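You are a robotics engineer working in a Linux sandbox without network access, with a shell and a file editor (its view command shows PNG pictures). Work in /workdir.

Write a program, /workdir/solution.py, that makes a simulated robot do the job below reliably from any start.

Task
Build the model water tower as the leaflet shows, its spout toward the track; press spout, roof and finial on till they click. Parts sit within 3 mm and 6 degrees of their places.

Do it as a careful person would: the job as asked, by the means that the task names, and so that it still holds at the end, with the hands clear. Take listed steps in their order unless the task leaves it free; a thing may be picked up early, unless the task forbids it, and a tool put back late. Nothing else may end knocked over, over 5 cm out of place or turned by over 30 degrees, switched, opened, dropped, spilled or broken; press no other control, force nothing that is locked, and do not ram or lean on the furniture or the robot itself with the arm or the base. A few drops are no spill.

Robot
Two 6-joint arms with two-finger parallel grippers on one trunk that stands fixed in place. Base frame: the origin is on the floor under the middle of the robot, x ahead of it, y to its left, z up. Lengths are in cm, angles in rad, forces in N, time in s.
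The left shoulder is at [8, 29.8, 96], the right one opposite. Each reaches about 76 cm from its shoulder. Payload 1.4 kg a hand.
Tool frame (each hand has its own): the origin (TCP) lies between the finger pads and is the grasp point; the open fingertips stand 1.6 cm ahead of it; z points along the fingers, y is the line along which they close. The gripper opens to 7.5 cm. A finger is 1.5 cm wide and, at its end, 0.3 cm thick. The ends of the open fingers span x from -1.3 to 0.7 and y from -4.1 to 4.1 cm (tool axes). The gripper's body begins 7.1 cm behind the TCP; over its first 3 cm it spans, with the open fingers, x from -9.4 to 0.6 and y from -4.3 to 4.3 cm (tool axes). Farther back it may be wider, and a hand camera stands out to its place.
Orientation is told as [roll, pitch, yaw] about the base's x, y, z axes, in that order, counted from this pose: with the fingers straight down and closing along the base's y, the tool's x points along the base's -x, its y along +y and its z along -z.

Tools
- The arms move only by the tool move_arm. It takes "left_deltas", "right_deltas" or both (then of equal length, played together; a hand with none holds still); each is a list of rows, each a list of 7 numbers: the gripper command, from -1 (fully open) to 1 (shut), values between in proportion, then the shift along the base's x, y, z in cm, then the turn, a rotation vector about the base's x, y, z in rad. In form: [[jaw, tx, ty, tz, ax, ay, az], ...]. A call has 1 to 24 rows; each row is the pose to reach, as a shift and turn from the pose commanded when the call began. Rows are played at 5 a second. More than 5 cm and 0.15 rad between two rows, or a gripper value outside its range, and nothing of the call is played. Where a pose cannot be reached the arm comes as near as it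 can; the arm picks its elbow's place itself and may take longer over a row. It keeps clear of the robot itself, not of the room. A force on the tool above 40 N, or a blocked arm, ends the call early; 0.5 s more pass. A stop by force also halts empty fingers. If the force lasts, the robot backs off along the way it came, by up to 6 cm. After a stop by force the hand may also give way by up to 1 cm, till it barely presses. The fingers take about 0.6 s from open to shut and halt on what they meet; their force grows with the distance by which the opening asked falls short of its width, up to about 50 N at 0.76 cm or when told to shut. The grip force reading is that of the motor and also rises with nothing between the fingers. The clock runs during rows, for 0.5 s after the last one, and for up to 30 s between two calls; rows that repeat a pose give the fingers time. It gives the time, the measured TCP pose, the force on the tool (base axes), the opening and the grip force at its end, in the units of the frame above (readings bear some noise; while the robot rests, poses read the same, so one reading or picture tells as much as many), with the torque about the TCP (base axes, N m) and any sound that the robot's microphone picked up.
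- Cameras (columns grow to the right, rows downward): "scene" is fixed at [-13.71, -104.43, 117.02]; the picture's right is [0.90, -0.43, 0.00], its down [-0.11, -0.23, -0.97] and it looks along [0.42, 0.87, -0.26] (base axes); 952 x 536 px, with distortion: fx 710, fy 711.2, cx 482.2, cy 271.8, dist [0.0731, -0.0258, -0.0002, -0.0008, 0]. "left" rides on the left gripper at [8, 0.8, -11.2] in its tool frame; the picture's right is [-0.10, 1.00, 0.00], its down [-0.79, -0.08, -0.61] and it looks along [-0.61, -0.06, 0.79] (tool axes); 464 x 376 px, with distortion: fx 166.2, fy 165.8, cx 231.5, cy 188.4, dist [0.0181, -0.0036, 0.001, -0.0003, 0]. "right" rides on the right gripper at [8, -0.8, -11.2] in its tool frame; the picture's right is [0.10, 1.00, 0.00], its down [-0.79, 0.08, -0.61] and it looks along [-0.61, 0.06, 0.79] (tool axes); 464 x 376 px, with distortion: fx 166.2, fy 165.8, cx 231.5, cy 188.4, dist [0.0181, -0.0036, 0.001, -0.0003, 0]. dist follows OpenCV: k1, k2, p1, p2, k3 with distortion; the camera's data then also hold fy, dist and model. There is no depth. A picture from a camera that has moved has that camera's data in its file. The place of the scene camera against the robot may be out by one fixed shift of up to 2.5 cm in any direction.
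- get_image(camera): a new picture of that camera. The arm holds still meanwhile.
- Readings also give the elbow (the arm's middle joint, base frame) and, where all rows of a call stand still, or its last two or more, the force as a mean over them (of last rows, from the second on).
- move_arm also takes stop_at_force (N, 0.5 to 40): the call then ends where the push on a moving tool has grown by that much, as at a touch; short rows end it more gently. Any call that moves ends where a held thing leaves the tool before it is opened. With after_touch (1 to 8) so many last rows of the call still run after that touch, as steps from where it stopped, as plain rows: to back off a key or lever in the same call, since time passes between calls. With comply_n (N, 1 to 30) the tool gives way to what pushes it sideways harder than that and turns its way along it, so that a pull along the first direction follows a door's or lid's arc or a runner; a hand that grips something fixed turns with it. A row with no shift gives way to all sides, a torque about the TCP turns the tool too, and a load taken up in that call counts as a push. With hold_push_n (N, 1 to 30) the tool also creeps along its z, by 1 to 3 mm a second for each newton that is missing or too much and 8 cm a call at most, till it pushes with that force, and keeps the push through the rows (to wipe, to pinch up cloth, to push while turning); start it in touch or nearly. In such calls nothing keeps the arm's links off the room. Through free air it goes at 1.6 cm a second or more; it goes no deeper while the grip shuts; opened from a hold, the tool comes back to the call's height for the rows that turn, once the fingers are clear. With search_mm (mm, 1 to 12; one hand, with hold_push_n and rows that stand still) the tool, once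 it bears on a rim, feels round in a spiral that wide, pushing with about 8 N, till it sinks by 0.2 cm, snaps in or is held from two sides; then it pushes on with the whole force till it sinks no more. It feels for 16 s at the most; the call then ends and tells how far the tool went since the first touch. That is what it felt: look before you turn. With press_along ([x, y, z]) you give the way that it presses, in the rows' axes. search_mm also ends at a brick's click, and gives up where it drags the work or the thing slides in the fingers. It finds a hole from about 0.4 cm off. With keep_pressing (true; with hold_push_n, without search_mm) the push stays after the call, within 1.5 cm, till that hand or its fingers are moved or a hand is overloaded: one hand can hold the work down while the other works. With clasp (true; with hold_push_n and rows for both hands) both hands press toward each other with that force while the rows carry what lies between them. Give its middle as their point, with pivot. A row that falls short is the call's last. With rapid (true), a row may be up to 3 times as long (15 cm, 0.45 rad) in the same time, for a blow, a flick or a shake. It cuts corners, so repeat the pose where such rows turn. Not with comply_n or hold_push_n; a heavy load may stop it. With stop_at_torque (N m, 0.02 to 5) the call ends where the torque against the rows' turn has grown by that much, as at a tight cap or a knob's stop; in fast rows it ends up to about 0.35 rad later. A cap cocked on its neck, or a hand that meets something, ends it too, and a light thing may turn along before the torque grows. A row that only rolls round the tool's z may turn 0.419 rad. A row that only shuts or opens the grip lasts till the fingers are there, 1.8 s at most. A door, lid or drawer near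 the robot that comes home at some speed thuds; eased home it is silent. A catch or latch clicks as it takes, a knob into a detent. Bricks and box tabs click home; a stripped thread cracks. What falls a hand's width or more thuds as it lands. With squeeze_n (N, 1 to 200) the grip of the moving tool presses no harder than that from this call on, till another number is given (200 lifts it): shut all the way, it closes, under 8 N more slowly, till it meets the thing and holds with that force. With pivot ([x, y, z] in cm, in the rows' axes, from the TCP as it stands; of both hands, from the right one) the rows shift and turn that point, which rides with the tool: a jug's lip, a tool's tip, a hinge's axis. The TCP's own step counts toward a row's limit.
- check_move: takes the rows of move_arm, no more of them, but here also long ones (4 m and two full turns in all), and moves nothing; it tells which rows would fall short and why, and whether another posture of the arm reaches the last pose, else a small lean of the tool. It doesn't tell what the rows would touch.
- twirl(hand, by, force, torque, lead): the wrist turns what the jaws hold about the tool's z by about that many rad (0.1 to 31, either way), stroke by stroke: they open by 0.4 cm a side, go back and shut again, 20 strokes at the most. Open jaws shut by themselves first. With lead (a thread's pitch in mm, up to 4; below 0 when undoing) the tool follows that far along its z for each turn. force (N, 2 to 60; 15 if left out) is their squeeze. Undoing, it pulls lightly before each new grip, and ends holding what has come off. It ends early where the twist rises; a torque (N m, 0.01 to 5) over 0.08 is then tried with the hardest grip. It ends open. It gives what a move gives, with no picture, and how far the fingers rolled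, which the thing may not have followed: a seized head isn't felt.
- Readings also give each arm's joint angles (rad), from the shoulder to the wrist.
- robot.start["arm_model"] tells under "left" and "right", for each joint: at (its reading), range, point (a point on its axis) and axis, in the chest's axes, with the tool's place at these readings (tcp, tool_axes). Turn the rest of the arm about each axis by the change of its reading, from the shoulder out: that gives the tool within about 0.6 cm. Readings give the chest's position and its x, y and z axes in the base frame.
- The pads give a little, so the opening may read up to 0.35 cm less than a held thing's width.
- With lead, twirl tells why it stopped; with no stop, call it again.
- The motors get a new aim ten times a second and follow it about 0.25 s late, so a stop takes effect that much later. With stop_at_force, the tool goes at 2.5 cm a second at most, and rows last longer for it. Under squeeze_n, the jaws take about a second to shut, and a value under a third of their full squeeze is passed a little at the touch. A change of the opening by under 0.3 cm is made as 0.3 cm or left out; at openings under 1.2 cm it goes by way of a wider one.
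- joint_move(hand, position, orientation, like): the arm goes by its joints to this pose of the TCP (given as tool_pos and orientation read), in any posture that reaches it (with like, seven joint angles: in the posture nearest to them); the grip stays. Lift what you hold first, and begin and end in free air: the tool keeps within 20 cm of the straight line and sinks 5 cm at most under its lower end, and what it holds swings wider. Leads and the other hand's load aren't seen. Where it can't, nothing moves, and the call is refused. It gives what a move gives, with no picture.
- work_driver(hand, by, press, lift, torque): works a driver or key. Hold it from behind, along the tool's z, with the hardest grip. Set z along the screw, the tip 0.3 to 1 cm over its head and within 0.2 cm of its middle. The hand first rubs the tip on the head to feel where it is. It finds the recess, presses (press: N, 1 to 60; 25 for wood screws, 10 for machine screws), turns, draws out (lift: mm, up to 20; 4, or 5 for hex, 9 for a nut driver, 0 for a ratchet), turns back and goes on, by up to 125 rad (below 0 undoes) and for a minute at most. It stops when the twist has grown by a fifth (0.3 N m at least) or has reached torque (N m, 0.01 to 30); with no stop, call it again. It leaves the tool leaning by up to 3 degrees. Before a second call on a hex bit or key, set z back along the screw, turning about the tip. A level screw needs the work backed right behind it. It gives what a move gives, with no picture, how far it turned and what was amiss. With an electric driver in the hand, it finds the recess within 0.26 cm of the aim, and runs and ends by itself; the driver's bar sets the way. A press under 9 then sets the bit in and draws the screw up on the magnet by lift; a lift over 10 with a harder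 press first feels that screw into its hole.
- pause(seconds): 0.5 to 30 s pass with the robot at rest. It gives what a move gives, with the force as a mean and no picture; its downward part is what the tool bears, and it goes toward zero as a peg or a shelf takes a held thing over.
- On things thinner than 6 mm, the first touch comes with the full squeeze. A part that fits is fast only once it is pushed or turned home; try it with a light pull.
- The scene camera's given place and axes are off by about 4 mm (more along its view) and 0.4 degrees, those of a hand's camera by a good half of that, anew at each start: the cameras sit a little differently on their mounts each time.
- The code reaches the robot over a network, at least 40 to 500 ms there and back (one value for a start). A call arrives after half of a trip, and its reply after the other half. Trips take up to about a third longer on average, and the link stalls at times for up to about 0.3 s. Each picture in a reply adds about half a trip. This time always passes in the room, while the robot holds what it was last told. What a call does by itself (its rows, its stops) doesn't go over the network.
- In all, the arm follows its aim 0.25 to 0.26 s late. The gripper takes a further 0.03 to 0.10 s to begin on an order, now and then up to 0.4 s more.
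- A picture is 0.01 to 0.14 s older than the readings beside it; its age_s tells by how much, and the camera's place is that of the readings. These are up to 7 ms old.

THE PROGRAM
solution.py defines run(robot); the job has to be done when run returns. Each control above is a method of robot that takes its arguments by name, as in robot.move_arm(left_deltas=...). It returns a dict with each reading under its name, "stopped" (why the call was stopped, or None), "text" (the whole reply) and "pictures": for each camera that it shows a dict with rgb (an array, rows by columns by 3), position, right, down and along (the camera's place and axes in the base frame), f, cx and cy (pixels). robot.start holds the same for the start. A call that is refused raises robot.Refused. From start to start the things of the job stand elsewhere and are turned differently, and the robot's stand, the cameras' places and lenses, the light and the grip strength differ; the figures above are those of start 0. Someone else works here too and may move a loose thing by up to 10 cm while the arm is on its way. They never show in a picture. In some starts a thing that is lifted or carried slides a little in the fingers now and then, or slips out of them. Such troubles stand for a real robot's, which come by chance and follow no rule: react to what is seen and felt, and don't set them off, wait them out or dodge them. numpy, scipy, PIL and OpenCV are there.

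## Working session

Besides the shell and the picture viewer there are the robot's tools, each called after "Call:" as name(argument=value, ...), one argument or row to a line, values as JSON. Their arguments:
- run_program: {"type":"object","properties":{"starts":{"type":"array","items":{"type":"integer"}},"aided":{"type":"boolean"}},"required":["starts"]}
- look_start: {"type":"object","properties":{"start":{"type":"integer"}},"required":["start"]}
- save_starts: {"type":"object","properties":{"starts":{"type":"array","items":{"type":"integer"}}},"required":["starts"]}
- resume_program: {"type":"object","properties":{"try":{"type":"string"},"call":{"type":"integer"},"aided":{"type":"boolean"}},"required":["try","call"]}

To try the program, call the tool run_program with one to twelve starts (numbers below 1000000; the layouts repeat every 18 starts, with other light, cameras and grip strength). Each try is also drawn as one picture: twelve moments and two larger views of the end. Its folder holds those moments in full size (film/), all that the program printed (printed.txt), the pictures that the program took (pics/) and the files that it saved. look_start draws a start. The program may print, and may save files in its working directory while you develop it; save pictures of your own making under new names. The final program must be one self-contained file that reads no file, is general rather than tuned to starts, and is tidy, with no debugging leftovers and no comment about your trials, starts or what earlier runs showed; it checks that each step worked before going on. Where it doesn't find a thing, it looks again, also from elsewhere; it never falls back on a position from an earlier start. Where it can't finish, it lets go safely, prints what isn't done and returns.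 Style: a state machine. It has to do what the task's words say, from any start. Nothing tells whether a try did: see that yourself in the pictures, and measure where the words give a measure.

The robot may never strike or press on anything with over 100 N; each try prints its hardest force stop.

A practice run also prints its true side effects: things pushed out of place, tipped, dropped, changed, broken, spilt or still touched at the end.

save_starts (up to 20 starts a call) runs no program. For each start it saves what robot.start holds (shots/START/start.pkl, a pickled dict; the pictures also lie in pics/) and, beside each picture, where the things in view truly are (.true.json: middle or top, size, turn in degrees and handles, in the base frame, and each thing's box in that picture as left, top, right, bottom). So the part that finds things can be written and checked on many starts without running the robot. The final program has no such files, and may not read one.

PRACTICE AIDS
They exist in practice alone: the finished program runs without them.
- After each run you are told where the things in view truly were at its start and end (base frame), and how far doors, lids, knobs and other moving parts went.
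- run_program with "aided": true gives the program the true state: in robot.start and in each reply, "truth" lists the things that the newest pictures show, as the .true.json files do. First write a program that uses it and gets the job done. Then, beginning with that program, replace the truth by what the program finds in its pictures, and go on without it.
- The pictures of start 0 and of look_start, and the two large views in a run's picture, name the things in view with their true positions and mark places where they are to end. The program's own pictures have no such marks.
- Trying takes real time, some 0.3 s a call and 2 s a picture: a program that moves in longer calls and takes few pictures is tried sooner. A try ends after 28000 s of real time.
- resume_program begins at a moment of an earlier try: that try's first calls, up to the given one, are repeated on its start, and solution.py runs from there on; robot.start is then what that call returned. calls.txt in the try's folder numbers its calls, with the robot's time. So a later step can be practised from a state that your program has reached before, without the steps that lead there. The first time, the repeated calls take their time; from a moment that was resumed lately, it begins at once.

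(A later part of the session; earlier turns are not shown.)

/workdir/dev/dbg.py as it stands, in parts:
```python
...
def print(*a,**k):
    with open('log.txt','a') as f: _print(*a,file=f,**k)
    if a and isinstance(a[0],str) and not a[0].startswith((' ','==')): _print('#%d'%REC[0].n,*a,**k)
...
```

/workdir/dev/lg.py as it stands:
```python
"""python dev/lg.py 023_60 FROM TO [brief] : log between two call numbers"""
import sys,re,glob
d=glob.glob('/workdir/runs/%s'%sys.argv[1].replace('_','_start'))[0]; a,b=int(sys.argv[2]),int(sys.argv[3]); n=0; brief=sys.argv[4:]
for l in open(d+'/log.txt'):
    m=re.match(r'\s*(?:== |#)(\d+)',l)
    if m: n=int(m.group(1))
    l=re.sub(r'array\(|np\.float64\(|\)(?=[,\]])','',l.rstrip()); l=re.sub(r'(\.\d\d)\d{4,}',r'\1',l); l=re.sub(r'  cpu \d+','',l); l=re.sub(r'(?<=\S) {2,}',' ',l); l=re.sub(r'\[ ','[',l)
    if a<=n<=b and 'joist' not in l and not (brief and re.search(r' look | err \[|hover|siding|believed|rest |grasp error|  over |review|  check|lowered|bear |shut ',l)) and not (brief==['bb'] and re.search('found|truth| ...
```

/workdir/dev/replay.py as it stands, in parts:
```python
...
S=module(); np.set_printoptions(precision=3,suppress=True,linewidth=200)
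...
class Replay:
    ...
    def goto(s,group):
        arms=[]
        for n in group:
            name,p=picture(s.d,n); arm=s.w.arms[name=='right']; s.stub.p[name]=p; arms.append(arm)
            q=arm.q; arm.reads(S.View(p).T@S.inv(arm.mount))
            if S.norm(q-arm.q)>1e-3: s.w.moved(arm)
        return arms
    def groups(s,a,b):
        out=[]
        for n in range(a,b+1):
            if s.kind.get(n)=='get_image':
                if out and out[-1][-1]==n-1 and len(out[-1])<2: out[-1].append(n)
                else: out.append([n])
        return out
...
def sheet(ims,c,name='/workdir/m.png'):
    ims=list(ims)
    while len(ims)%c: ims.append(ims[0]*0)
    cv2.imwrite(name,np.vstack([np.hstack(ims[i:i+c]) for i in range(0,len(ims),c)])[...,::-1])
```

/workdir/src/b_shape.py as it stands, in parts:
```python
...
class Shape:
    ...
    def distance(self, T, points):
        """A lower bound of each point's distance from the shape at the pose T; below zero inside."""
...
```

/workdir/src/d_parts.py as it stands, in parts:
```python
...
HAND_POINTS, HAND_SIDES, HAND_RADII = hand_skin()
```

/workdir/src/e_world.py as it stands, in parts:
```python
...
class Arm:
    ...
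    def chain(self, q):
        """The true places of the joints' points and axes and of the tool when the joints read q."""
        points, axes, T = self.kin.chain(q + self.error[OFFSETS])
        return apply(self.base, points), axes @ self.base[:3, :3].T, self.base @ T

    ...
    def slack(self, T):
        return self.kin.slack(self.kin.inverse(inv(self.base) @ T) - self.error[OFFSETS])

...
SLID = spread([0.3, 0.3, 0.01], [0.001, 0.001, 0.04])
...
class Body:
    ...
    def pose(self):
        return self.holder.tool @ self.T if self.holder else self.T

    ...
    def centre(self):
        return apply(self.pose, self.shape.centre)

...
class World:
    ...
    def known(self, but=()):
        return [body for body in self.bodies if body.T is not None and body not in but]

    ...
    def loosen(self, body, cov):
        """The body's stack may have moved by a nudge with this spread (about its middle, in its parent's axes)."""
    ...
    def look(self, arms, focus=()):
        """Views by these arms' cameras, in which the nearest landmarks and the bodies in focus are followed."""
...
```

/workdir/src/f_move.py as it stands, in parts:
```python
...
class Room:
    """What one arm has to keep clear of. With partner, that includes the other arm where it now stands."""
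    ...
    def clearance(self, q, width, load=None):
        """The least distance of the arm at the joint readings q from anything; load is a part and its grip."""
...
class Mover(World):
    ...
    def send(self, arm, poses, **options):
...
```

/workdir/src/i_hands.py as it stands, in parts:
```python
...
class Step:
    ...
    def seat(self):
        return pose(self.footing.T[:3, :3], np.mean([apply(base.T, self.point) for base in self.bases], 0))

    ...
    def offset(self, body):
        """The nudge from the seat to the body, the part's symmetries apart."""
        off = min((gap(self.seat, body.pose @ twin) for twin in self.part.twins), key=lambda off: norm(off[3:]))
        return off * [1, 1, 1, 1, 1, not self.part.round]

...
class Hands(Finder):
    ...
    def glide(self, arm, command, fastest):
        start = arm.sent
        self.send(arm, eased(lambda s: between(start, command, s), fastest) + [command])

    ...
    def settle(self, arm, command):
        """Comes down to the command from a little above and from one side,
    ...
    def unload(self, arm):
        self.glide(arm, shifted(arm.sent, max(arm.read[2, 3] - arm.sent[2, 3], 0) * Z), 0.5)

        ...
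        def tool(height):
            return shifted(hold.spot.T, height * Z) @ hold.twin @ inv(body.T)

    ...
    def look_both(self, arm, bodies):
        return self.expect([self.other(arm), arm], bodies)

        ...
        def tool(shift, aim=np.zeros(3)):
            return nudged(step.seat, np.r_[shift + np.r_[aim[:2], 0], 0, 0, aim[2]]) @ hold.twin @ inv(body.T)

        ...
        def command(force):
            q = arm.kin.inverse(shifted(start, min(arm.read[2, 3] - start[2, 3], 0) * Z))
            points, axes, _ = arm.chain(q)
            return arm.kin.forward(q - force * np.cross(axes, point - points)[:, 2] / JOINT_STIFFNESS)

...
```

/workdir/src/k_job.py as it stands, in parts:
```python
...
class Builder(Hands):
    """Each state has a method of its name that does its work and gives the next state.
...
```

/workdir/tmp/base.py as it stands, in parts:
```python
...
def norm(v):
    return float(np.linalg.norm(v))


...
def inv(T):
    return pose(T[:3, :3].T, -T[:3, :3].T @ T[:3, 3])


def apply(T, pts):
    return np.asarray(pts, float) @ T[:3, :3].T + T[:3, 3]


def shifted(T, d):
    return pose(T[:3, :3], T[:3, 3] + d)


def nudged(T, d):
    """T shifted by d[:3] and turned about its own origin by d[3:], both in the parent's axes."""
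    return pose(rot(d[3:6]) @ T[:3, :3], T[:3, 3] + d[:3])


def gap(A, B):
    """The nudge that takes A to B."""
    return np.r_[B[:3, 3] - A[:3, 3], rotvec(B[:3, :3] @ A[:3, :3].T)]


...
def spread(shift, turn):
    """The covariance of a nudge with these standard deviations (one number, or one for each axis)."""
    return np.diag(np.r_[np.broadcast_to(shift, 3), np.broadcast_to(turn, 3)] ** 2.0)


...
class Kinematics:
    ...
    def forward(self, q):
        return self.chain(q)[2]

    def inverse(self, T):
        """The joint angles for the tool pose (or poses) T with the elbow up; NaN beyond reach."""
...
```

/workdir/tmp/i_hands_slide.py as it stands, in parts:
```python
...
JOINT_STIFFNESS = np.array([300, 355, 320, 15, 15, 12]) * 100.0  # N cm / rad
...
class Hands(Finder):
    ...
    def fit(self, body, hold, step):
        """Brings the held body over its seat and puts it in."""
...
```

```bash
cd /workdir; kill -- -$(cat /tmp/bash_jobs.1000/a0bc9490b23b/pid); cat /tmp/w2_*.txt | grep -v "bent\|casing\|atform\|spout"; cd dev; cat > w3.py <<'EOF'
from replay import *
S.print=lambda *a,**k:None
r=Replay('029_59',28); w=r.w; body=w.body; arm=w.arms[1]
print([(b.name,b.centre.round(1)) for b in w.known()]); ims=[]
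for g in r.groups(29,48):
    vs=w.look(r.goto(g),[body]); ims.append(vs[0].rgb.astype(np.uint8))
    H=S.apply(arm.tool,S.HAND_POINTS+np.outer(S.HAND_SIDES*1.85,S.Y))
    near=[(b.name,(b.shape.distance(b.T,H)-S.HAND_RADII).min().round(2),S.HAND_POINTS[(b.shape.distance(b.T,H)-S.HAND_RADII).argmin()].round(1)) for b in w.known([body])]
    print(g,arm.tool[:3,3],arm.tool[:3,0],arm.tool[:3,2],'q',arm.q,'slack %.3f'%arm.kin.slack(arm.q),sorted(near,key=lambda n:n[1])[:3], 'room %.2f'%S.Room(w,arm,[body]).clearance(arm.q,3.7))
sheet(ims[:6],3)
EOF
python w3.py
```

```text
028_62 390 tank promise sd [0.02 0.03] err [0.05 0.03] | filter sd [0.013 0.018] err [0.06 0.  ]
028_62 441 roof promise sd [0.028 0.049] err [0.05 0.03] | filter sd [0.016 0.035] err [0.05 0.03]
028_62 489 finial promise sd [0.037 0.054] err [0.03 0.04] | filter sd [0.033 0.042] err [0.03 0.03]
028_62 564 ladder promise sd [0.042 0.075] err [0.03 0.53] | filter sd [0.024 0.064] err [0.07 0.53]
028_62 764 ladder promise sd [0.068 0.287] err [0.03 0.14] | filter sd [0.028 0.063] err [0.1  0.11]
029_11 380 tank promise sd [0.026 0.03 ] err [0.01 0.02] | filter sd [0.015 0.022] err [0.02 0.02]
029_11 435 roof promise sd [0.023 0.031] err [0.03 0.  ] | filter sd [0.015 0.025] err [0.03 0.  ]
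029_11 492 finial promise sd [0.035 0.042] err [0.04 0.01] | filter sd [0.021 0.022] err [0.04 0.02]
029_11 581 ladder promise sd [0.025 0.062] err [0.03 0.17] | filter sd [0.015 0.068] err [0.02 0.17]
029_12 527 tank promise sd [0.019 0.026] err [0.05 0.12] | filter sd [0.011 0.017] err [0.05 0.12]
029_14 719 tank promise sd [0.022 0.024] err [0.01 0.01] | filter sd [0.013 0.016] err [0.02 0.  ]
029_14 786 roof promise sd [0.023 0.027] err [0.   0.05] | filter sd [0.014 0.018] err [0.   0.05]
029_14 853 finial promise sd [0.042 0.081] err [0.01 0.03] | filter sd [0.018 0.024] err [0.03 0.  ]
029_14 976 ladder promise sd [0.023 0.051] err [0.01 0.13] | filter sd [0.017 0.106] err [0.01 0.13]
029_17 420 tank promise sd [0.022 0.023] err [0.03 0.07] | filter sd [0.013 0.016] err [0.01 0.08]
029_17 467 roof promise sd [0.025 0.031] err [0.1  0.01] | filter sd [0.017 0.018] err [0.  0.1]
029_17 559 finial promise sd [0.035 0.071] err [0.04 0.05] | filter sd [0.019 0.029] err [0.02 0.06]
029_17 630 ladder promise sd [0.031 0.047] err [0.01 0.02] | filter sd [0.019 0.034] err [0.01 0.02]
029_59 473 tank promise sd [0.022 0.029] err [0.03 0.04] | filter sd [0.014 0.021] err [0.03 0.03]
029_59 568 roof promise sd [0.022 0.033] err [0.08 0.1 ] | filter sd [0.014 0.022] err [0.07 0.1 ]
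029_59 619 finial promise sd [0.058 0.083] err [0.01 0.05] | filter sd [0.024 0.042] err [0.05 0.  ]
029_60 578 tank promise sd [0.022 0.024] err [0.06 0.01] | filter sd [0.014 0.017] err [0.05 0.04]
029_60 627 roof promise sd [0.022 0.026] err [0.03 0.05] | filter sd [0.014 0.017] err [0.03 0.05]
029_60 686 finial promise sd [0.171 0.26 ] err [0.08 0.12] | filter sd [0.032 0.124] err [0.04 0.14]
029_60 834 ladder promise sd [0.067 0.128] err [0.01 0.03] | filter sd [0.026 0.052] err [0.02 0.03]
[('footing', array([52.6, 10.1, 73. ])), ('trestle rack', array([ 40.5, -18.1,  72.8])), ('tank rack', array([39.9, 31.1, 72.8])), ('leaflet', array([74.9,  2.3, 85.2])), ('frost casing', array([ 55.8, -20.7,  73. ])), ('bent', array([ 45.5, -13.6,  76.5])), ('bent', array([ 35.3, -13.7,  76.5])), ('platform', array([32.3, 38. , 74.3])), ('spout', array([34.3, 28.8, 73.1])), ('tank', array([48.7, 37.4, 74.9])), ('roof', array([30.9, 20.7, 74.1])), ('finial', array([37.4, 20.5, 73.2])), ('ladder', array([ 45.5, -23.6,  79.2]))]
[31] [ 55.348 -21.004  77.759] [-0.937 -0.279 -0.211] [ 0.208  0.04  -0.977] q [ 0.183  1.074  0.992  0.859  1.563 -0.089] slack 0.378 [('ladder', np.float64(0.43), array([  7.6,   1.6, -10.6])), ('trestle rack', np.float64(3.96), array([0.6, 0. , 1.5])), ('leaflet', np.float64(5.36), array([-9.3, -3.2, -4.6]))] room 0.45
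[33] [ 55.317 -20.73   76.191] [-0.946 -0.292 -0.14 ] [ 0.126  0.066 -0.99 ] q [ 0.171  1.213  0.781  1.008  1.52  -0.109] slack 0.166 [('ladder', np.float64(0.07), array([  7.6,   1.6, -10.6])), ('trestle rack', np.float64(3.06), array([0.6, 0. , 1.5])), ('leaflet', np.float64(4.35), array([-9.4, -4.4, -4.7]))] room 0.08
[35] [ 54.31  -21.292  75.358] [-0.955 -0.287 -0.07 ] [ 0.057  0.053 -0.997] q [ 0.164  1.278  0.696  1.1    1.519 -0.109] slack 0.081 [('ladder', np.float64(-0.27), array([  7.6,   1.6, -10.6])), ('trestle rack', np.float64(1.79), array([0.6, 0. , 1.5])), ('leaflet', np.float64(4.33), array([-9.3, -0.3, -4.6]))] room -0.27
[37] [ 53.238 -21.912  74.887] [-0.956 -0.292 -0.041] [ 0.034  0.028 -0.999] q [ 0.168  1.251  0.779  1.068  1.538 -0.114] slack 0.164 [('ladder', np.float64(-0.4), array([  7.6,   1.6, -10.6])), ('trestle rack', np.float64(0.78), array([0.6, 0. , 1.5])), ('leaflet', np.float64(4.72), array([-9.3, -0.3, -4.6]))] room -0.41
[39] [ 56.621 -20.826  73.651] [-0.944 -0.272 -0.187] [ 0.177  0.061 -0.982] q [ 0.174  1.265  0.791  0.895  1.53  -0.094] slack 0.176 [('ladder', np.float64(-0.21), array([  9.9,   1.6, -10.6])), ('leaflet', np.float64(2.65), array([-9.3, -0.3, -4.6])), ('trestle rack', np.float64(3.75), array([ 0.6,  0.7, -1.1]))] room -0.21
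[43] [ 60.989 -19.279  75.385] [-0.891 -0.279 -0.357] [ 0.336  0.124 -0.934] q [ 0.177  1.261  0.737  0.78   1.496 -0.104] slack 0.122 [('ladder', np.float64(1.11), array([  9.9,   1.6, -12.9])), ('leaflet', np.float64(1.76), array([-9.3, -0.3, -4.6])), ('bent', np.float64(5.68), array([  9.9,   1.6, -10.6]))] room 1.09
[46] [38.502  1.581 76.395] [-0.897 -0.279 -0.343] [ 0.32   0.124 -0.939] q [0.766 0.789 1.62  0.401 1.699 0.45 ] slack 1.005 [('footing', np.float64(6.19), array([-1.5, -0.5,  0.4])), ('bent', np.float64(7.08), array([ 0.6, -3.2, -4.6])), ('trestle rack', np.float64(7.88), array([ 0.6, -3.2, -4.6]))] room 2.72
[48] [38.496  1.572 74.942] [-0.893 -0.277 -0.354] [ 0.33   0.13  -0.935] q [0.767 0.816 1.644 0.34  1.703 0.45 ] slack 1.029 [('footing', np.float64(5.69), array([-2.2, -0.5, -0.5])), ('trestle rack', np.float64(6.68), array([ 0.6, -3.2, -4.6])), ('bent', np.float64(6.97), array([ 0.7, -4.4, -8.2]))] room 1.21bash: kill: (-10527) - No such process
```

View /workdir/m.png

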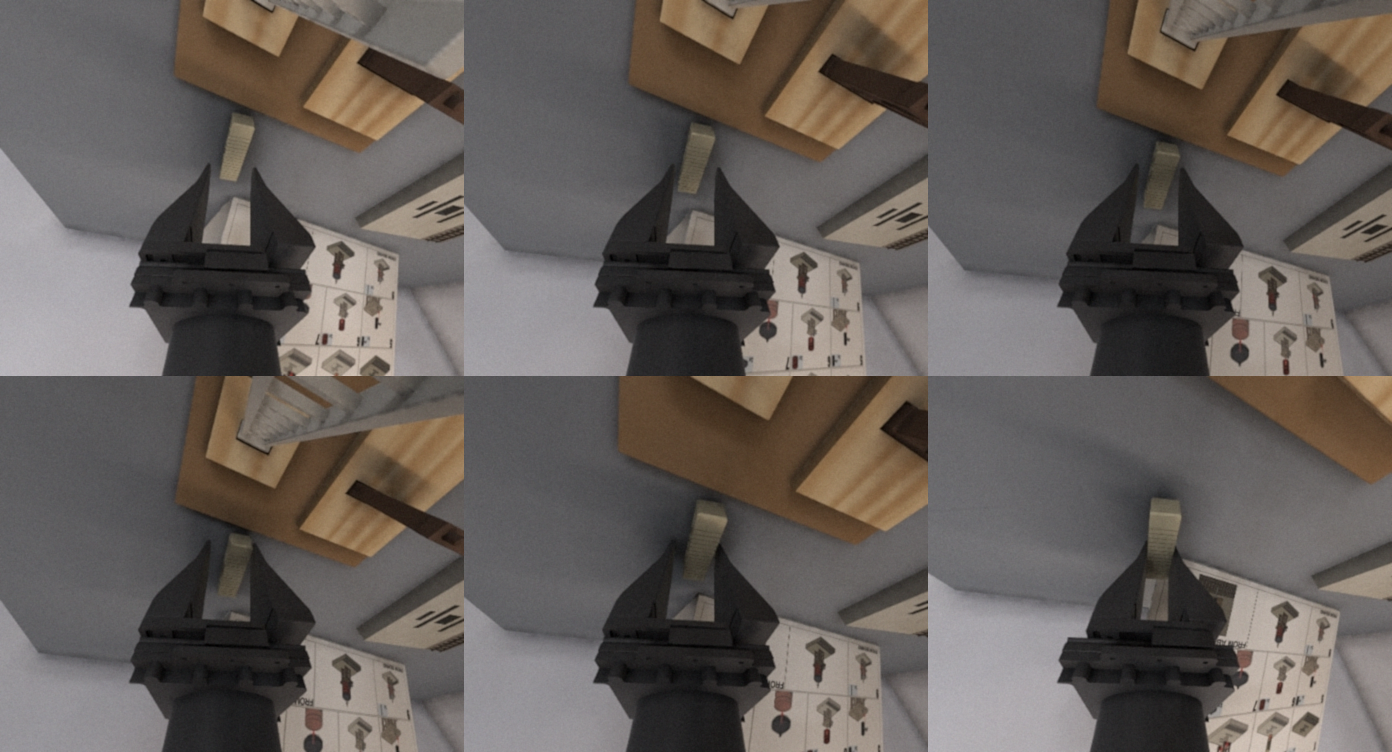

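```bash
cd /workdir/dev; cat > exp2.py <<'EOF'

class Enough(Exception): pass
def experiment(w):
    step,body,hold=w.step,w.body,w.hold; arm=hold.arm; rec=arm.robot
    def peck(arm,step,free): raise Enough
    w.peck=peck
    try: w.fit(body,hold,step)
    except Enough: pass
    R=step.seat[:3,:3]
    def tool(d,h): return shifted(step.seat,R@np.r_[d,0]+(step.mouth+h)*Z)@hold.twin@inv(body.T)
    sag=gap(w.command(arm,arm.tool),arm.sent)
    for i,d in enumerate(OFFS):
        w.settle(arm,nudged(w.command(arm,tool(d,0.25)),sag))
        if i%4==0:
            w.look_both(arm,step.bases+[body]); w.settle(arm,nudged(w.command(arm,tool(d,0.25)),sag))
        o=step.offset(body); hover=arm.sent; free=o[2]-step.mouth
        line='d %s at %s yaw %.3f |'%(np.array(d),(o[:3]@R).round(2),o[5])
        start=shifted(hover,-free*Z); point=body.pose[:3,3]; level=arm.read[2,3]-free; cmds=[]
        for force in (2,5,9,14):
            q=arm.kin.inverse(shifted(start,min(arm.read[2,3]-level,0)*Z)); points,axes,_=arm.chain(q)
            cmds.append(arm.kin.forward(q-force*np.cross(axes,point-points)[:,2]/JOINT_STIFFNESS))
            w.glide(arm,cmds[-1],0.4)
            o=step.offset(body); line+=' F%d %s %.0f'%(force,(o[:3]@R).round(2),arm.force[2])
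            if o[2]<step.mouth-0.35: line+=' IN'; break
        print(line)
        w.send(arm,cmds[::-1]); w.unload(arm); w.glide(arm,shifted(hover,0.2*Z),0.4); w.loosen(body,spread(0.02,0.006)); w.loosen(w.footing,SLID/100)
    raise KeyboardInterrupt
OFFS=[(x,y) for y in (0,0.08,-0.08,0.16,-0.16) for x in (0,0.08,0.16,-0.08,-0.16)]
Builder.on_fit=experiment
EOF
cd ..; python dev/build.py 029_start12@135 exp=exp2; python -c "import solution"; sed -n 60,179p src/b_shape.py
```

```text
        self.solid(apply(T, np.vstack([ring(r, z) for r, z in profile])), colour, 0)
        if weight:
            self.flanks += [(T, a, b, weight) for a, b in zip(profile, profile[1:])]
            for r, z in profile:
                if rims and r > 0.15:
                    self.circle(r, z, T, weight)
        return self

    def rod(self, a, b, r, colour, weight=1.0):
        a, b = np.array(a, float), np.array(b, float)
        return self.lathe([(r, 0), (r, norm(b - a))], colour, pose(turn_onto(Z, b - a), a), weight, False)

    def patch(self, outline, colour, weight=1.0):
        """A level area of another colour: a print, or the dark mouth of a pocket."""
        outline = np.array(outline, float)
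        self.solid(np.vstack([outline + 0.004 * Z, outline - 0.02 * Z]), colour, 0)
        for a, b in zip(outline, np.roll(outline, 1, axis=0)):
            self.line(a, b, weight)
        return self

    def pocket(self, x, y, z, wide, long, colour, weight=1.0):
        return self.patch([[x + i * wide / 2, y + j * long / 2, z] for i, j in ((-1, -1), (1, -1), (1, 1), (-1, 1))],
                          colour, weight)

    def bore(self, x, y, z, r, colour, weight=1.0):
        T = pose(None, [x, y, z])
        self.solid(apply(T, np.vstack([ring(r, -0.004), ring(r, 0.004)])), colour, 0)
        self.circle(r, 0, T, weight)
        return self

    def done(self):
        self.points, self.tangents = np.vstack(self.points), np.vstack(self.tangents)
        self.weights = np.concatenate(self.weights)
        self.planes = np.vstack(self.faces)
        self.owner = np.repeat(np.arange(len(self.faces)), [len(f) for f in self.faces])
        self.first = np.searchsorted(self.owner, np.arange(len(self.faces)))
        self.colours = np.array(self.colours, float)
        self.vertices = np.vstack(self.hulls)
        self.low, self.high = self.vertices.min(0), self.vertices.max(0)
        self.centre = (self.low + self.high) / 2
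        self.radius = float(np.linalg.norm(self.vertices - self.centre, axis=1).max())
        return self

    def skin(self, spacing):
        """Points spread over the surface about that far apart, the corners among them."""
        points = [self.vertices]
        for vertices in self.hulls:
            for a, b, c in vertices[ConvexHull(vertices).simplices]:
                n = math.ceil(2 * max(norm(b - a), norm(c - a), norm(c - b)) / spacing)
                i, j = np.nonzero(np.add.outer(np.arange(n + 1), np.arange(n + 1)) <= n)
                points.append(a + np.outer(i / n, b - a) + np.outer(j / n, c - a))
        points = np.vstack(points)
        points = points[self.distance(np.eye(4), points) > -0.03]
        return points[np.unique(np.floor(points / spacing), axis=0, return_index=True)[1]]

    def speckle(self, count):
        """About that many points on the outer surface, each with its normal (as long as its area) and colour."""
        rng, hulls = np.random.default_rng(0), [ConvexHull(vertices) for vertices in self.hulls]
        shares, rows = np.sqrt([hull.area for hull in hulls]), []
        for hull, colour, share in zip(hulls, self.colours, shares / shares.sum()):
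            a, b, c = hull.points[hull.simplices].transpose(1, 0, 2)
            areas, n = np.linalg.norm(np.cross(b - a, c - a), axis=1), 4 + round(count * share)
            face = np.searchsorted(np.cumsum(areas) / areas.sum(), (np.arange(8 * n) + 0.5) / (8 * n))
            u, v = np.sort(rng.random((2, 8 * n, 1)), 0)
            points, normals = u * a[face] + (v - u) * b[face] + (1 - v) * c[face], hull.equations[face, :3]
            outer = np.flatnonzero(self.distance(np.eye(4), points + 0.002 * normals) > 0)
            marks, far = np.hstack([points, 0.3 * normals])[outer], np.full(len(outer), np.inf)
            for _ in range(math.ceil(len(outer) / 8)):
                i = far.argmax()
                far = np.minimum(far, np.linalg.norm(marks - marks[i], axis=1))
                rows.append(np.r_[points[outer[i]], normals[outer[i]] * hull.area / n, colour])
        return np.hsplit(np.array(rows), 3)

    def outline(self, eye):
        """Edge points, their tangents and weights, with the flanks of round solids as seen from eye."""
        points, tangents, weights = [self.points], [self.tangents], [self.weights]
        for T, (r0, z0), (r1, z1), weight in self.flanks:
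            e = (eye - T[:3, 3]) @ T[:3, :3]
            c = (r0 + (r1 - r0) * (e[2] - z0) / (z1 - z0)) / max(math.hypot(e[0], e[1]), 1e-6)
            if abs(c) < 0.97:
                n = max(1, round(math.hypot(z1 - z0, r1 - r0) / self.step))
                for side in (-1, 1):
                    phi = math.atan2(e[1], e[0]) + side * math.acos(c)
                    a, b = (apply(T, [r * math.cos(phi), r * math.sin(phi), z]) for r, z in ((r0, z0), (r1, z1)))
                    points.append(a + np.outer((np.arange(n) + 0.5) / n, b - a))
                    tangents.append(np.tile(unit(b - a), (n, 1)))
                    weights.append(np.full(n, weight))
        return np.vstack(points), np.vstack(tangents), np.concatenate(weights)

    def cast(self, T, eye, rays, grow=0.0):
        """Where unit rays from eye first meet the shape at the pose T: distance, colour and normal."""
        depth, colour, normal = np.full(len(rays), np.inf), np.zeros((len(rays), 3)), np.zeros((len(rays), 3))
        to = apply(T, self.centre) - eye
        ahead, reach = rays @ to, self.radius + 2 * grow
        near = np.flatnonzero((to @ to - ahead ** 2 < reach ** 2) & (ahead > -reach))
        if len(near):
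            normals = self.planes[:, :3] @ T[:3, :3].T
            height = normals @ (eye - T[:3, 3]) + self.planes[:, 3] - grow
            slope = (normals @ rays[near].T).astype(np.float32)
            slope[np.abs(slope) < 1e-7] = 1e-7
            t = -height[:, None].astype(np.float32) / slope
            enter = np.where(slope < 0, t, -np.inf)
            t_in = np.maximum.reduceat(enter, self.first)
            t_out = np.minimum.reduceat(np.where(slope > 0, t, np.inf), self.first)
            t_in[(t_in > t_out) | (t_in < 0)] = np.inf
            which = t_in.argmin(0)
            depth[near], colour[near] = t_in.min(0), self.colours[which]
            normal[near] = normals[np.where(self.owner[:, None] == which, enter, -np.inf).argmax(0)]
        return depth, colour, normal

    def distance(self, T, points):
        """A lower bound of each point's distance from the shape at the pose T; below zero inside."""
        local = (points - T[:3, 3]) @ T[:3, :3]
        d = np.linalg.norm(np.maximum(np.maximum(self.low - local, local - self.high), 0), axis=1)
        near = np.flatnonzero(d < 2 + 0.3 * self.radius)
        if len(near):
            height = self.planes[:, :3] @ local[near].T + self.planes[:, 3:]
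            inner = np.maximum.reduceat(height, self.first).min(0)
            d[near] = np.where(d[near] > 0, np.maximum(d[near], inner), inner)
        return d
```

Call:
resume_program(
  try="029_start12",
  call=135,
  aided=true,
)

```text
start 12: the program ran to its end; ended at 486 s after 223 calls; force stops 0; side effects: tower bent0 is still touched; picture: runs/031_start12/film.png
truly, at the start (base frame, cm): water tower footing middle [54.5, -4.8, 73.0], turned -82.0 degrees; frost casing middle [41.3, -32.1, 76.1], turned -21.0 degrees; trestle bent middle [36.6, -23.0, 76.6], turned -93.0 degrees; trestle bent middle [46.6, -23.5, 76.6], turned -93.0 degrees; tank platform middle [31.0, 31.5, 73.7], turned 33.0 degrees; water tank middle [52.8, 25.0, 75.1], turned 58.0 degrees; tower ladder middle [46.1, -33.5, 79.2], turned -93.0 degrees; water spout middle [45.4, 24.1, 73.2], turned 75.0 degrees; tank roof middle [51.7, 12.9, 74.3], turned -107.0 degrees; roof finial middle [41.6, 17.5, 73.2], turned 109.0 degrees; trestle parts rack middle [41.4, -27.7, 72.8], turned -93.0 degrees; tank parts rack middle [42.5, 21.0, 72.8], turned -90.0 degrees
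truly, at the end (base frame, cm): water tower footing middle [54.6, -4.8, 73.0], turned -82.0 degrees; frost casing middle [56.3, -4.6, 76.7], turned 10.0 degrees; trestle bent middle [58.3, -4.2, 78.4], turned -84.0 degrees; trestle bent middle [54.3, -4.9, 77.0], turned -82.0 degrees; tank platform middle [31.0, 31.5, 73.7], turned 33.0 degrees; water tank middle [52.8, 25.0, 75.1], turned 58.0 degrees; tower ladder middle [46.1, -33.5, 79.2], turned -93.0 degrees; water spout middle [45.4, 24.1, 73.2], turned 75.0 degrees; tank roof middle [51.7, 12.9, 74.3], turned -107.0 degrees; roof finial middle [41.6, 17.5, 73.2], turned 109.0 degrees; water tower leaflet middle [77.8, 3.7, 85.3], turned -90.0 degrees; tank parts rack middle [42.5, 21.0, 72.8], turned -90.0 degrees; trestle parts rack middle [41.4, -27.7, 72.8], turned -93.0 degrees
-0.    0.91] yaw -0.002 | F2 [-0.13 -0.06  0.8 ] 2 F5 [-0.09 -0.09  0.63] 2 F9 [-0.03 -0.15 -0.01] 1 IN
#231 d [-0.16  0.08] at [-0.23  0.17  1.05] yaw -0.003 | F2 [-0.16  0.02  0.76] 5 F5 [-0.13 -0.01  0.65] 7 F9 [-0.28 -0.13  0.53] 10 F14 [-0.34 -0.26  0.33] 16 IN
#239 d [ 0.   -0.08] at [-0.07 -0.19  1.02] yaw 0.002 | F2 [-0.08 -0.23  0.77] 2 F5 [-0.06 -0.25  0.68] 5 F9 [-0.06 -0.34  0.57] 8 F14 [-0.15 -0.48  0.41] 15 IN
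#247 d [ 0.08 -0.08] at [-0.05 -0.1   1.06] yaw -0.001 | F2 [ 0.03 -0.17  0.74] 2 F5 [-0.04 -0.25  0.6 ] 6 F9 [-0.   -0.3   0.56] 10 F14 [ 0.01 -0.38  0.37] 16 IN
#257 d [ 0.16 -0.08] at [ 0.07 -0.01  0.98] yaw 0.005 | F2 [ 0.02 -0.04  0.66] 2 F5 [-0.06 -0.14  0.51] 4 F9 [ 0.03 -0.16 -0.1 ] 2 IN
#263 d [-0.08 -0.08] at [-0.26  0.1   1.26] yaw 0.001 | F2 [-0.08 -0.11  0.56] 2 F5 [-0.1  -0.18  0.29] 4 IN
#271 d [-0.16 -0.08] at [-0.36 -0.02  1.02] yaw 0.001 | F2 [-0.3  -0.15  0.75] 3 F5 [-0.32 -0.21  0.64] 3 F9 [-0.26 -0.26  0.49] 10 F14 [-0.37 -0.42  0.24] 16 IN
#279 d [0.   0.16] at [-0.15  0.16  0.96] yaw -0.001 | F2 [-0.1   0.07  0.76] 1 F5 [-0.13 -0.01  0.62] 5 F9 [-0.14 -0.11  0.52] 8 F14 [-0.18 -0.21  0.33] 14 IN
#288 d [0.08 0.16] at [-0.09  0.15  1.09] yaw 0.000 | F2 [-0.04  0.01  0.64] 3 F5 [-0.06 -0.1   0.08] 1 IN
#296 d [0.16 0.16] at [0.09 0.04 0.97] yaw 0.001 | F2 [ 0.19 -0.05  0.76] 3 F5 [ 0.23 -0.13  0.6 ] 5 F9 [ 0.22 -0.17  0.51] 11 F14 [ 0.22 -0.27  0.34] 14 IN
#302 d [-0.08  0.16] at [-0.11  0.24  1.04] yaw 0.000 | F2 [-0.06  0.02  0.55] 0 F5 [-0.12 -0.07  0.06] 1 IN
#310 d [-0.16  0.16] at [-0.25  0.22  0.96] yaw 0.000 | F2 [-0.3   0.06  0.81] 1 F5 [-0.25 -0.    0.72] 6 F9 [-0.27 -0.08  0.59] 7 F14 [-0.32 -0.2   0.34] 14 IN
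#321 d [ 0.   -0.16] at [-0.12 -0.2   0.97] yaw 0.003 | F2 [ 0.05 -0.42  0.77] 2 F5 [-0.04 -0.53  0.68] 5 F9 [ 0.02 -0.54  0.54] 10 F14 [-0.07 -0.66  0.38] 16 IN
#329 d [ 0.08 -0.16] at [ 0.06 -0.2   1.04] yaw 0.000 | F2 [ 0.01 -0.36  0.77] 0 F5 [ 0.02 -0.41  0.68] 5 F9 [-0.02 -0.48  0.51] 11 F14 [-0.05 -0.58  0.36] 15 IN
#337 d [ 0.16 -0.16] at [ 0.09 -0.16  0.97] yaw -0.004 | F2 [ 0.08 -0.39  0.84] 3 F5 [ 0.15 -0.46  0.66] 7 F9 [ 0.03 -0.52  0.54] 11 F14 [ 0.01 -0.64  0.35] 14 IN
#345 d [-0.08 -0.16] at [-0.26 -0.26  1.04] yaw 0.000 | F2 [-0.2  -0.38  0.75] 1 F5 [-0.15 -0.41  0.66] 7 F9 [-0.22 -0.52  0.51] 11 F14 [-0.22 -0.61  0.34] 15 IN
#355 d [-0.16 -0.16] at [-0.33 -0.01  1.18] yaw 0.002 | F2 [-0.3  -0.23  0.62] 4 F5 [-0.35 -0.31  0.51] 5 F9 [-0.26 -0.36  0.36] 11 IN
#358 stopped for the test
```

```bash
cd /workdir; cat runs/031_start12/printed.txt | cut -c1-200 | head -14; python dev/lg.py 031_12 135 400 | grep "err" | tr '\n' ' '; python dev/lg.py 029_12 135 300 | grep -v " look " | cut -c1-120 | head -100
```

```text
#164 d [0 0] at [-0.15  0.    1.14] yaw -0.001 | F2 [-0.04 -0.06  0.57] -0 F5 [-0.07 -0.11  0.02] 2 IN
#170 d [0.08 0.  ] at [0.11 0.05 1.09] yaw 0.002 | F2 [ 0.01 -0.07  0.61] 0 F5 [ 0.05 -0.12  0.24] -0 IN
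#176 d [0.16 0.  ] at [0.09 0.06 1.18] yaw 0.002 | F2 [ 0.03 -0.08  0.63] 0 F5 [ 0.03 -0.1   0.04] -1 IN
#182 d [-0.08  0.  ] at [-0.12  0.1   1.06] yaw 0.001 | F2 [-0.03 -0.09  0.71] 1 F5 [-0.12 -0.16  0.05] 0 IN
#192 d [-0.16  0.  ] at [-0.29  0.01  1.18] yaw 0.001 | F2 [-0.26 -0.09  0.71] 6 F5 [-0.25 -0.15  0.6 ] 7 F9 [-0.26 -0.21  0.45] 14 IN
#198 d [0.   0.08] at [-0.07  0.09  1.11] yaw 0.002 | F2 [ 0.   -0.01  0.5 ] 1 F5 [-0.17 -0.12 -0.01] 2 IN
#205 d [0.08 0.08] at [ 0.08 -0.04  0.84] yaw 0.001 | F2 [ 0.06 -0.11  0.75] -0 F5 [ 0.01 -0.11  0.58] -0 F9 [ 0.02 -0.14  0.11] 1 IN
#213 d [0.16 0.08] at [0.21 0.01 0.91] yaw 0.001 | F2 [ 0.23 -0.15  0.81] -1 F5 [ 0.17 -0.23  0.69] 4 F9 [ 0.23 -0.27  0.57] 9 F14 [ 0.2  -0.36  0.38] 14 IN
#223 d [-0.08  0.08] at [-0.07 -0.    0.91] yaw -0.002 | F2 [-0.13 -0.06  0.8 ] 2 F5 [-0.09 -0.09  0.63] 2 F9 [-0.03 -0.15 -0.01] 1 IN
#231 d [-0.16  0.08] at [-0.23  0.17  1.05] yaw -0.003 | F2 [-0.16  0.02  0.76] 5 F5 [-0.13 -0.01  0.65] 7 F9 [-0.28 -0.13  0.53] 10 F14 [-0.34 -0.26  0.33] 16 IN
#239 d [ 0.   -0.08] at [-0.07 -0.19  1.02] yaw 0.002 | F2 [-0.08 -0.23  0.77] 2 F5 [-0.06 -0.25  0.68] 5 F9 [-0.06 -0.34  0.57] 8 F14 [-0.15 -0.48  0.41] 15 IN
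#247 d [ 0.08 -0.08] at [-0.05 -0.1   1.06] yaw -0.001 | F2 [ 0.03 -0.17  0.74] 2 F5 [-0.04 -0.25  0.6 ] 6 F9 [-0.   -0.3   0.56] 10 F14 [ 0.01 -0.38  0.37] 16 IN
#257 d [ 0.16 -0.08] at [ 0.07 -0.01  0.98] yaw 0.005 | F2 [ 0.02 -0.04  0.66] 2 F5 [-0.06 -0.14  0.51] 4 F9 [ 0.03 -0.16 -0.1 ] 2 IN
#263 d [-0.08 -0.08] at [-0.26  0.1   1.26] yaw 0.001 | F2 [-0.08 -0.11  0.56] 2 F5 [-0.1  -0.18  0.29] 4 IN
         bent err [0.12 0.1 -0.11] y0 t1          bent err [-0.01 0.11 -0.01] y0 t1          bent err [0.03 0.06 0.03] y0 t1          bent err [-0.04 0.01 -0.05] y0 t0          bent err [0.01 -0.06 -0.04] y-1 t1          bent err [-0.01 -0.04 -0.02] y-1 t0          bent err [-0.03 -0.03 -0.02] y0 t1          bent err [-0.05 0.05 -0.06] y0 t1          bent err [-0.01 0.01 -0.11] y0 t1          bent err [-0.02 0.05 -0.01] y0 t1          bent err [-0.08 0.09 0. ] y0 t0          bent err [-0.02 0.06 -0.05] y-1 t1          bent err [-0.04 0.15 -0.13] y0 t1          bent err [0.02 0.14 -0.2 ] y-2 t1          bent err [0.09 0.05 0.11] y-10 t0
== 135 PLAN bent
   plan [('right', [36. , -23.3, 82.3], [0.49, -0.02, -0.87], 5.07, None, ('right', [57.9, -4.6, 80.3], [0.47, 0.07, -0.
== 135 FIT bent
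         bent err [0.13 0.06 -0.12] y0 t1
         bent err [0.05 0.06 -0.05] y-1 t1
         bent err [-0.09 0.24 0.02] y0 t1
         bent err [-0.04 0.02 0.03] y-1 t0
         bent err [-0.04 -0.05 -0.09] y-1 t0
  hover [0. 0. 0.] [0.108 0.013 1.148 0.002 -0.002 -0.003]
         bent err [0.02 -0.04 0. ] y0 t0
  hover [0. 0. 0.] [-0.061 -0.088 1.043 -0.001 0.005 0.001]
         bent err [-0.03 0. -0.02] y0 t0
  hover [0. 0. 0.] [-0.007 0.053 1.116 -0. 0.004 -0.003]
     over 0.15 sunk 0.04 [-0.4 -0.4 0.9]
     over 0.4 sunk 0.17 [-5.5 -3.2 3.2]
     over 0.7 sunk 0.24 [1. 0. 7.3]
         bent err [-0.03 0.03 -0.07] y0 t0
  hover [-0.044 0.041 0. ] [0.091 0.088 1.07 0.001 0.006 -0.005]
         ('bent', 1, 7.5, 123, 0.58, 0.62, 0, 'TAKEN') bent err [-0.05 0.17 0.02] y0 t0
  hover [-0.044 0.041 0. ] [-0.157 0.134 0.96 0.005 0.014 0.03 ]
         bent err [-0.05 0.13 -0.1 ] y-1 t1
  hover [-0.044 0.041 0. ] [-0.125 0.197 0.94 0.006 0.004 0.025]
         bent err [-0.05 0.06 -0.14] y-2 t1
  hover [-0.044 0.041 0. ] [0.099 0.018 1.195 0.002 -0.002 -0.002]
         bent err [-0.04 0.07 -0.06] y-2 t1
  hover [-0.044 0.041 0. ] [-0.001 0.014 1.08 -0. -0. -0.011]
     over 0.15 sunk 0.09 [3.4 2.6 3.1]
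     over 0.4 sunk 0.14 [5.7 2.6 4.6]
     over 0.7 sunk 0.20 [3.1 2.6 7.3]
         bent err [-0.02 0.1 -0.16] y-1 t1
  hover [0.007 -0.085 0.015] [-0.094 -0.067 0.977 -0.006 0.003 0.019]
         bent err [-0.02 0.08 -0.15] y-1 t1
  hover [0.007 -0.085 0.015] [0.019 -0.066 1.092 -0. 0.001 0.008]
     over 0.15 sunk 0.06 [0.6 0.5 0.1]
     over 0.4 sunk 0.15 [1.3 1.9 4.6]
     over 0.7 sunk 0.26 [1.1 1.2 5.5]
         bent err [-0.02 0.15 -0.03] y-1 t1
         bent err [0.03 0.02 -0.09] y0 t1
         bent err [0. -0. -0.01] y0 t1
         bent err [-0.04 0.02 -0.04] y0 t2
  hover [0. 0. 0.] [0.012 -0.04 1.196 -0.003 -0.004 -0. ]
     over 0.15 sunk 0.02 [-1. -0.4 1.9]
     over 0.4 sunk 0.06 [4.7 3.2 4.7]
     over 0.7 sunk 0.14 [0.7 2. 8.1]
         bent err [0.09 -0. -0.14] y-1 t1
  hover [0.063 0.082 -0.015] [0.055 0.264 0.999 0.003 -0.005 -0.019]
         bent err [0.17 0.03 -0.04] y-1 t1
  hover [0.063 0.082 -0.015] [0.005 0.101 0.999 0.003 0.001 -0.018]
     over 0.15 sunk -0.02 [-3.5 -0.9 0.3]
     over 0.4 sunk 0.09 [-2. -0.7 3.6]
     over 0.7 sunk 0.19 [3.4 1.9 6.8]
         bent err [0.05 0.07 -0.05] y0 t1
  hover [-0.118 -0.021 0. ] [-0.279 0.016 1.09 -0.001 0.018 0.009]
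         bent err [0.05 0.16 -0.13] y-1 t1
  hover [-0.118 -0.021 0. ] [-0.234 0.013 1.01 -0.001 0.005 0.014]
         bent err [0.05 0.15 -0.12] y-1 t2
  hover [-0.118 -0.021 0. ] [-0.116 0.12 1.318 0.004 0.003 0.017]
         bent err [0.09 0.06 -0.12] y-1 t2
  hover [-0.118 -0.021 0. ] [-0.066 0.008 1.124 -0.001 -0.001 -0.002]
     over 0.15 sunk 0.09 [-4. -2. 1.5]
     over 0.4 sunk 0.17 [-4.6 -2.5 4.2]
     over 0.7 sunk 0.23 [2.6 1.3 8.4]
         bent err [0.12 0.06 0.02] y-1 t1
         bent err [0.13 0.05 -0.09] y-2 t1
         bent err [0.04 0.14 -0.06] y-2 t0
         bent err [0.06 0.03 -0.05] y-2 t0
  hover [0. 0. 0.] [-0.031 -0.128 1.092 -0.001 0.007 -0.001]
         bent err [0.07 0.07 -0.02] y-2 t1
  hover [0. 0. 0.] [0.003 -0.114 1.122 -0.008 0.003 -0. ]
         bent err [0.07 0.02 0.03] y-2 t0
  hover [0. 0. 0.] [-0.006 0.058 0.974 -0.002 0.004 -0.001]
     over 0.15 sunk 0.02 [-2.3 -0.9 1. ]
     over 0.4 sunk 0.08 [2.3 1.7 4.9]
     over 0.7 sunk 0.15 [-3.5 -2. 6.3]
         bent err [0.11 0.07 0.01] y-1 t0
  hover [0.113 -0.072 0.015] [0.035 -0.077 0.951 0.002 0.003 0.017]
     over 0.15 sunk -0.00 [-1.3 0.5 0.7]
     over 0.4 sunk 0.13 [-5.4 -2.5 3.6]
     over 0.7 sunk 0.18 [1.8 1.6 7. ]
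         bent err [0.07 0.08 -0.04] y-2 t1
  hover [-0.038 0.142 -0.015] [-0.106 0.119 0.997 -0.002 0.005 -0.011]
     over 0.15 sunk -0.11 [-1.3 -1.9 0.6]
     over 0.4 sunk 0.01 [3.9 1.5 3.8]
     over 0.7 sunk 0.10 [-4.3 -2.1 6.6]
fit: the bent does not go in
== 264 RECOVER bent
== 266 CHOOSE bent
== 266 EXAMINE bent
      believed 217 bent [58.325 -15.84 85.317] [-0.498 0.002 -0.867] 0.65/167 0.59/100 0.60/98
      found 217 bent [58.325 -15.84 85.317] [-0.498 0.002 -0.867] 0.65/167 0.59/100 0.60/98
      found 217 bent [58.314 -15.842 85.325] [-0.497 0.003 -0.868] 0.65/165 0.59/100 0.60/99
== 273 PLAN bent
   plan [('right', [58. , -15.7, 88.7], [0.47, -0.2 , -0.86], 5.07, None, ('right', [57.8, -4.6, 80.4], [0.49, 0.07, -0.
== 273 FIT bent
         bent err [0.21 0.02 -0.08] y-1 t0
         bent err [0.17 0.11 -0.09] y-1 t1
         bent err [0.25 -0.08 -0.2 ] y0 t0
         bent err [0.27 -0.02 -0.11] y0 t0
  hover [0. 0. 0.] [-0.025 -0.072 1.031 -0.001 0.01 0.003]
```

```bash
cd /workdir; cat > dev/tk2.py <<'EOF'
import sys,re,glob,ast
import numpy as np
for d in sorted(sum((glob.glob('/workdir/runs/%s*'%p) for p in sys.argv[1:]),[])):
    L=open(d+'/log.txt').read().split('\n'); st=''; prev=None; n=0
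    for i,l in enumerate(L):
        m=re.match(r'== (\d+) (\w+)',l)
        if m: st=m.group(2); prev=None
        m=re.match(r' +#(\d+)',l)
        if m: n=m.group(1)
        e=re.search(r'(\w+) err \[([^\]]*)\] y(-?\d+) t(\d+)',l)
        cur=e and (e.group(1),np.array(e.group(2).split(),float))
        for t in re.findall(r"\('[^)]*'TAKEN'\)",re.sub(r'np\.float\d+\(([^)]*)\)',r'\1',l)):
            t=ast.literal_eval(t)
            if st=='FIT' and cur and t[0].endswith(cur[0]): print(d[-10:],n,t[:6],'ratio %.2f'%(t[2]/(1.5+.04*t[3])/t[1]),'%.2f'%np.linalg.norm(prev[1]) if prev else '----','-> %.2f'%np.linalg.norm(cur[1]))
        if cur: prev=cur
EOF
python dev/tk2.py 028 029 | sort -k3,3 | cut -c1-120
```

```text
28_start17 243 ('bent', 1, 12.6, 205, 0.5, 0.52) ratio 1.30 0.14 -> 0.44
28_start17 279 ('bent', 1, 32.6, 216, 0.42, 0.55) ratio 3.21 0.46 -> 0.06
28_start17 288 ('bent', 1, 12.8, 201, 0.5, 0.53) ratio 1.34 0.05 -> 0.33
28_start17 370 ('bent', 1, 18.6, 184, 0.44, 0.53) ratio 2.10 0.24 -> 0.05
28_start17 391 ('bent', 1, 8.5, 172, 0.48, 0.51) ratio 1.01 0.11 -> 0.12
28_start17 400 ('bent', 1, 27.9, 180, 0.41, 0.55) ratio 3.21 0.22 -> 0.05
29_start11 92 ('bent', 1, 9.9, 127, 0.55, 0.58) ratio 1.50 ---- -> 0.15
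29_start12 167 ('bent', 1, 7.5, 123, 0.58, 0.62) ratio 1.17 0.08 -> 0.18
29_start17 141 ('bent', 1, 4.7, 72, 0.64, 0.65) ratio 1.07 ---- -> 0.07
29_start17 97 ('bent', 1, 7.1, 132, 0.56, 0.61) ratio 1.05 0.11 -> 0.03
29_start59 623 ('finial', 1, 2.8, 17, 0.38, 0.63) ratio 1.28 ---- -> 0.36
28_start16 64 ('frost casing', 1, 8.7, 36, 0.73, 0.85) ratio 2.96 ---- -> 0.28
29_start12 49 ('frost casing', 1, 5.3, 94, 0.61, 0.62) ratio 1.01 0.36 -> 0.04
29_start14 48 ('frost casing', 1, 6.4, 94, 0.67, 0.73) ratio 1.22 0.06 -> 0.15
29_start14 94 ('frost casing', 1, 5.5, 87, 0.72, 0.73) ratio 1.10 0.10 -> 0.04
28_start16 835 ('ladder', 1, 3.6, 35, 0.69, 0.79) ratio 1.24 0.20 -> 0.23
28_start62 621 ('ladder', 1, 6.5, 125, 0.65, 0.63) ratio 1.00 0.39 -> 0.36
28_start62 782 ('ladder', 1, 2.2, 13, 0.45, 0.63) ratio 1.09 0.23 -> 0.44
29_start12 955 ('ladder', 1, 5.9, 85, 0.58, 0.61) ratio 1.20 0.35 -> 0.35
29_start12 582 ('roof', 1, 4.8, 67, 0.55, 0.63) ratio 1.15 ---- -> 0.45
029_start9 371 ('spout', 1, 4.9, 59, 0.71, 0.77) ratio 1.27 ---- -> 0.14
```

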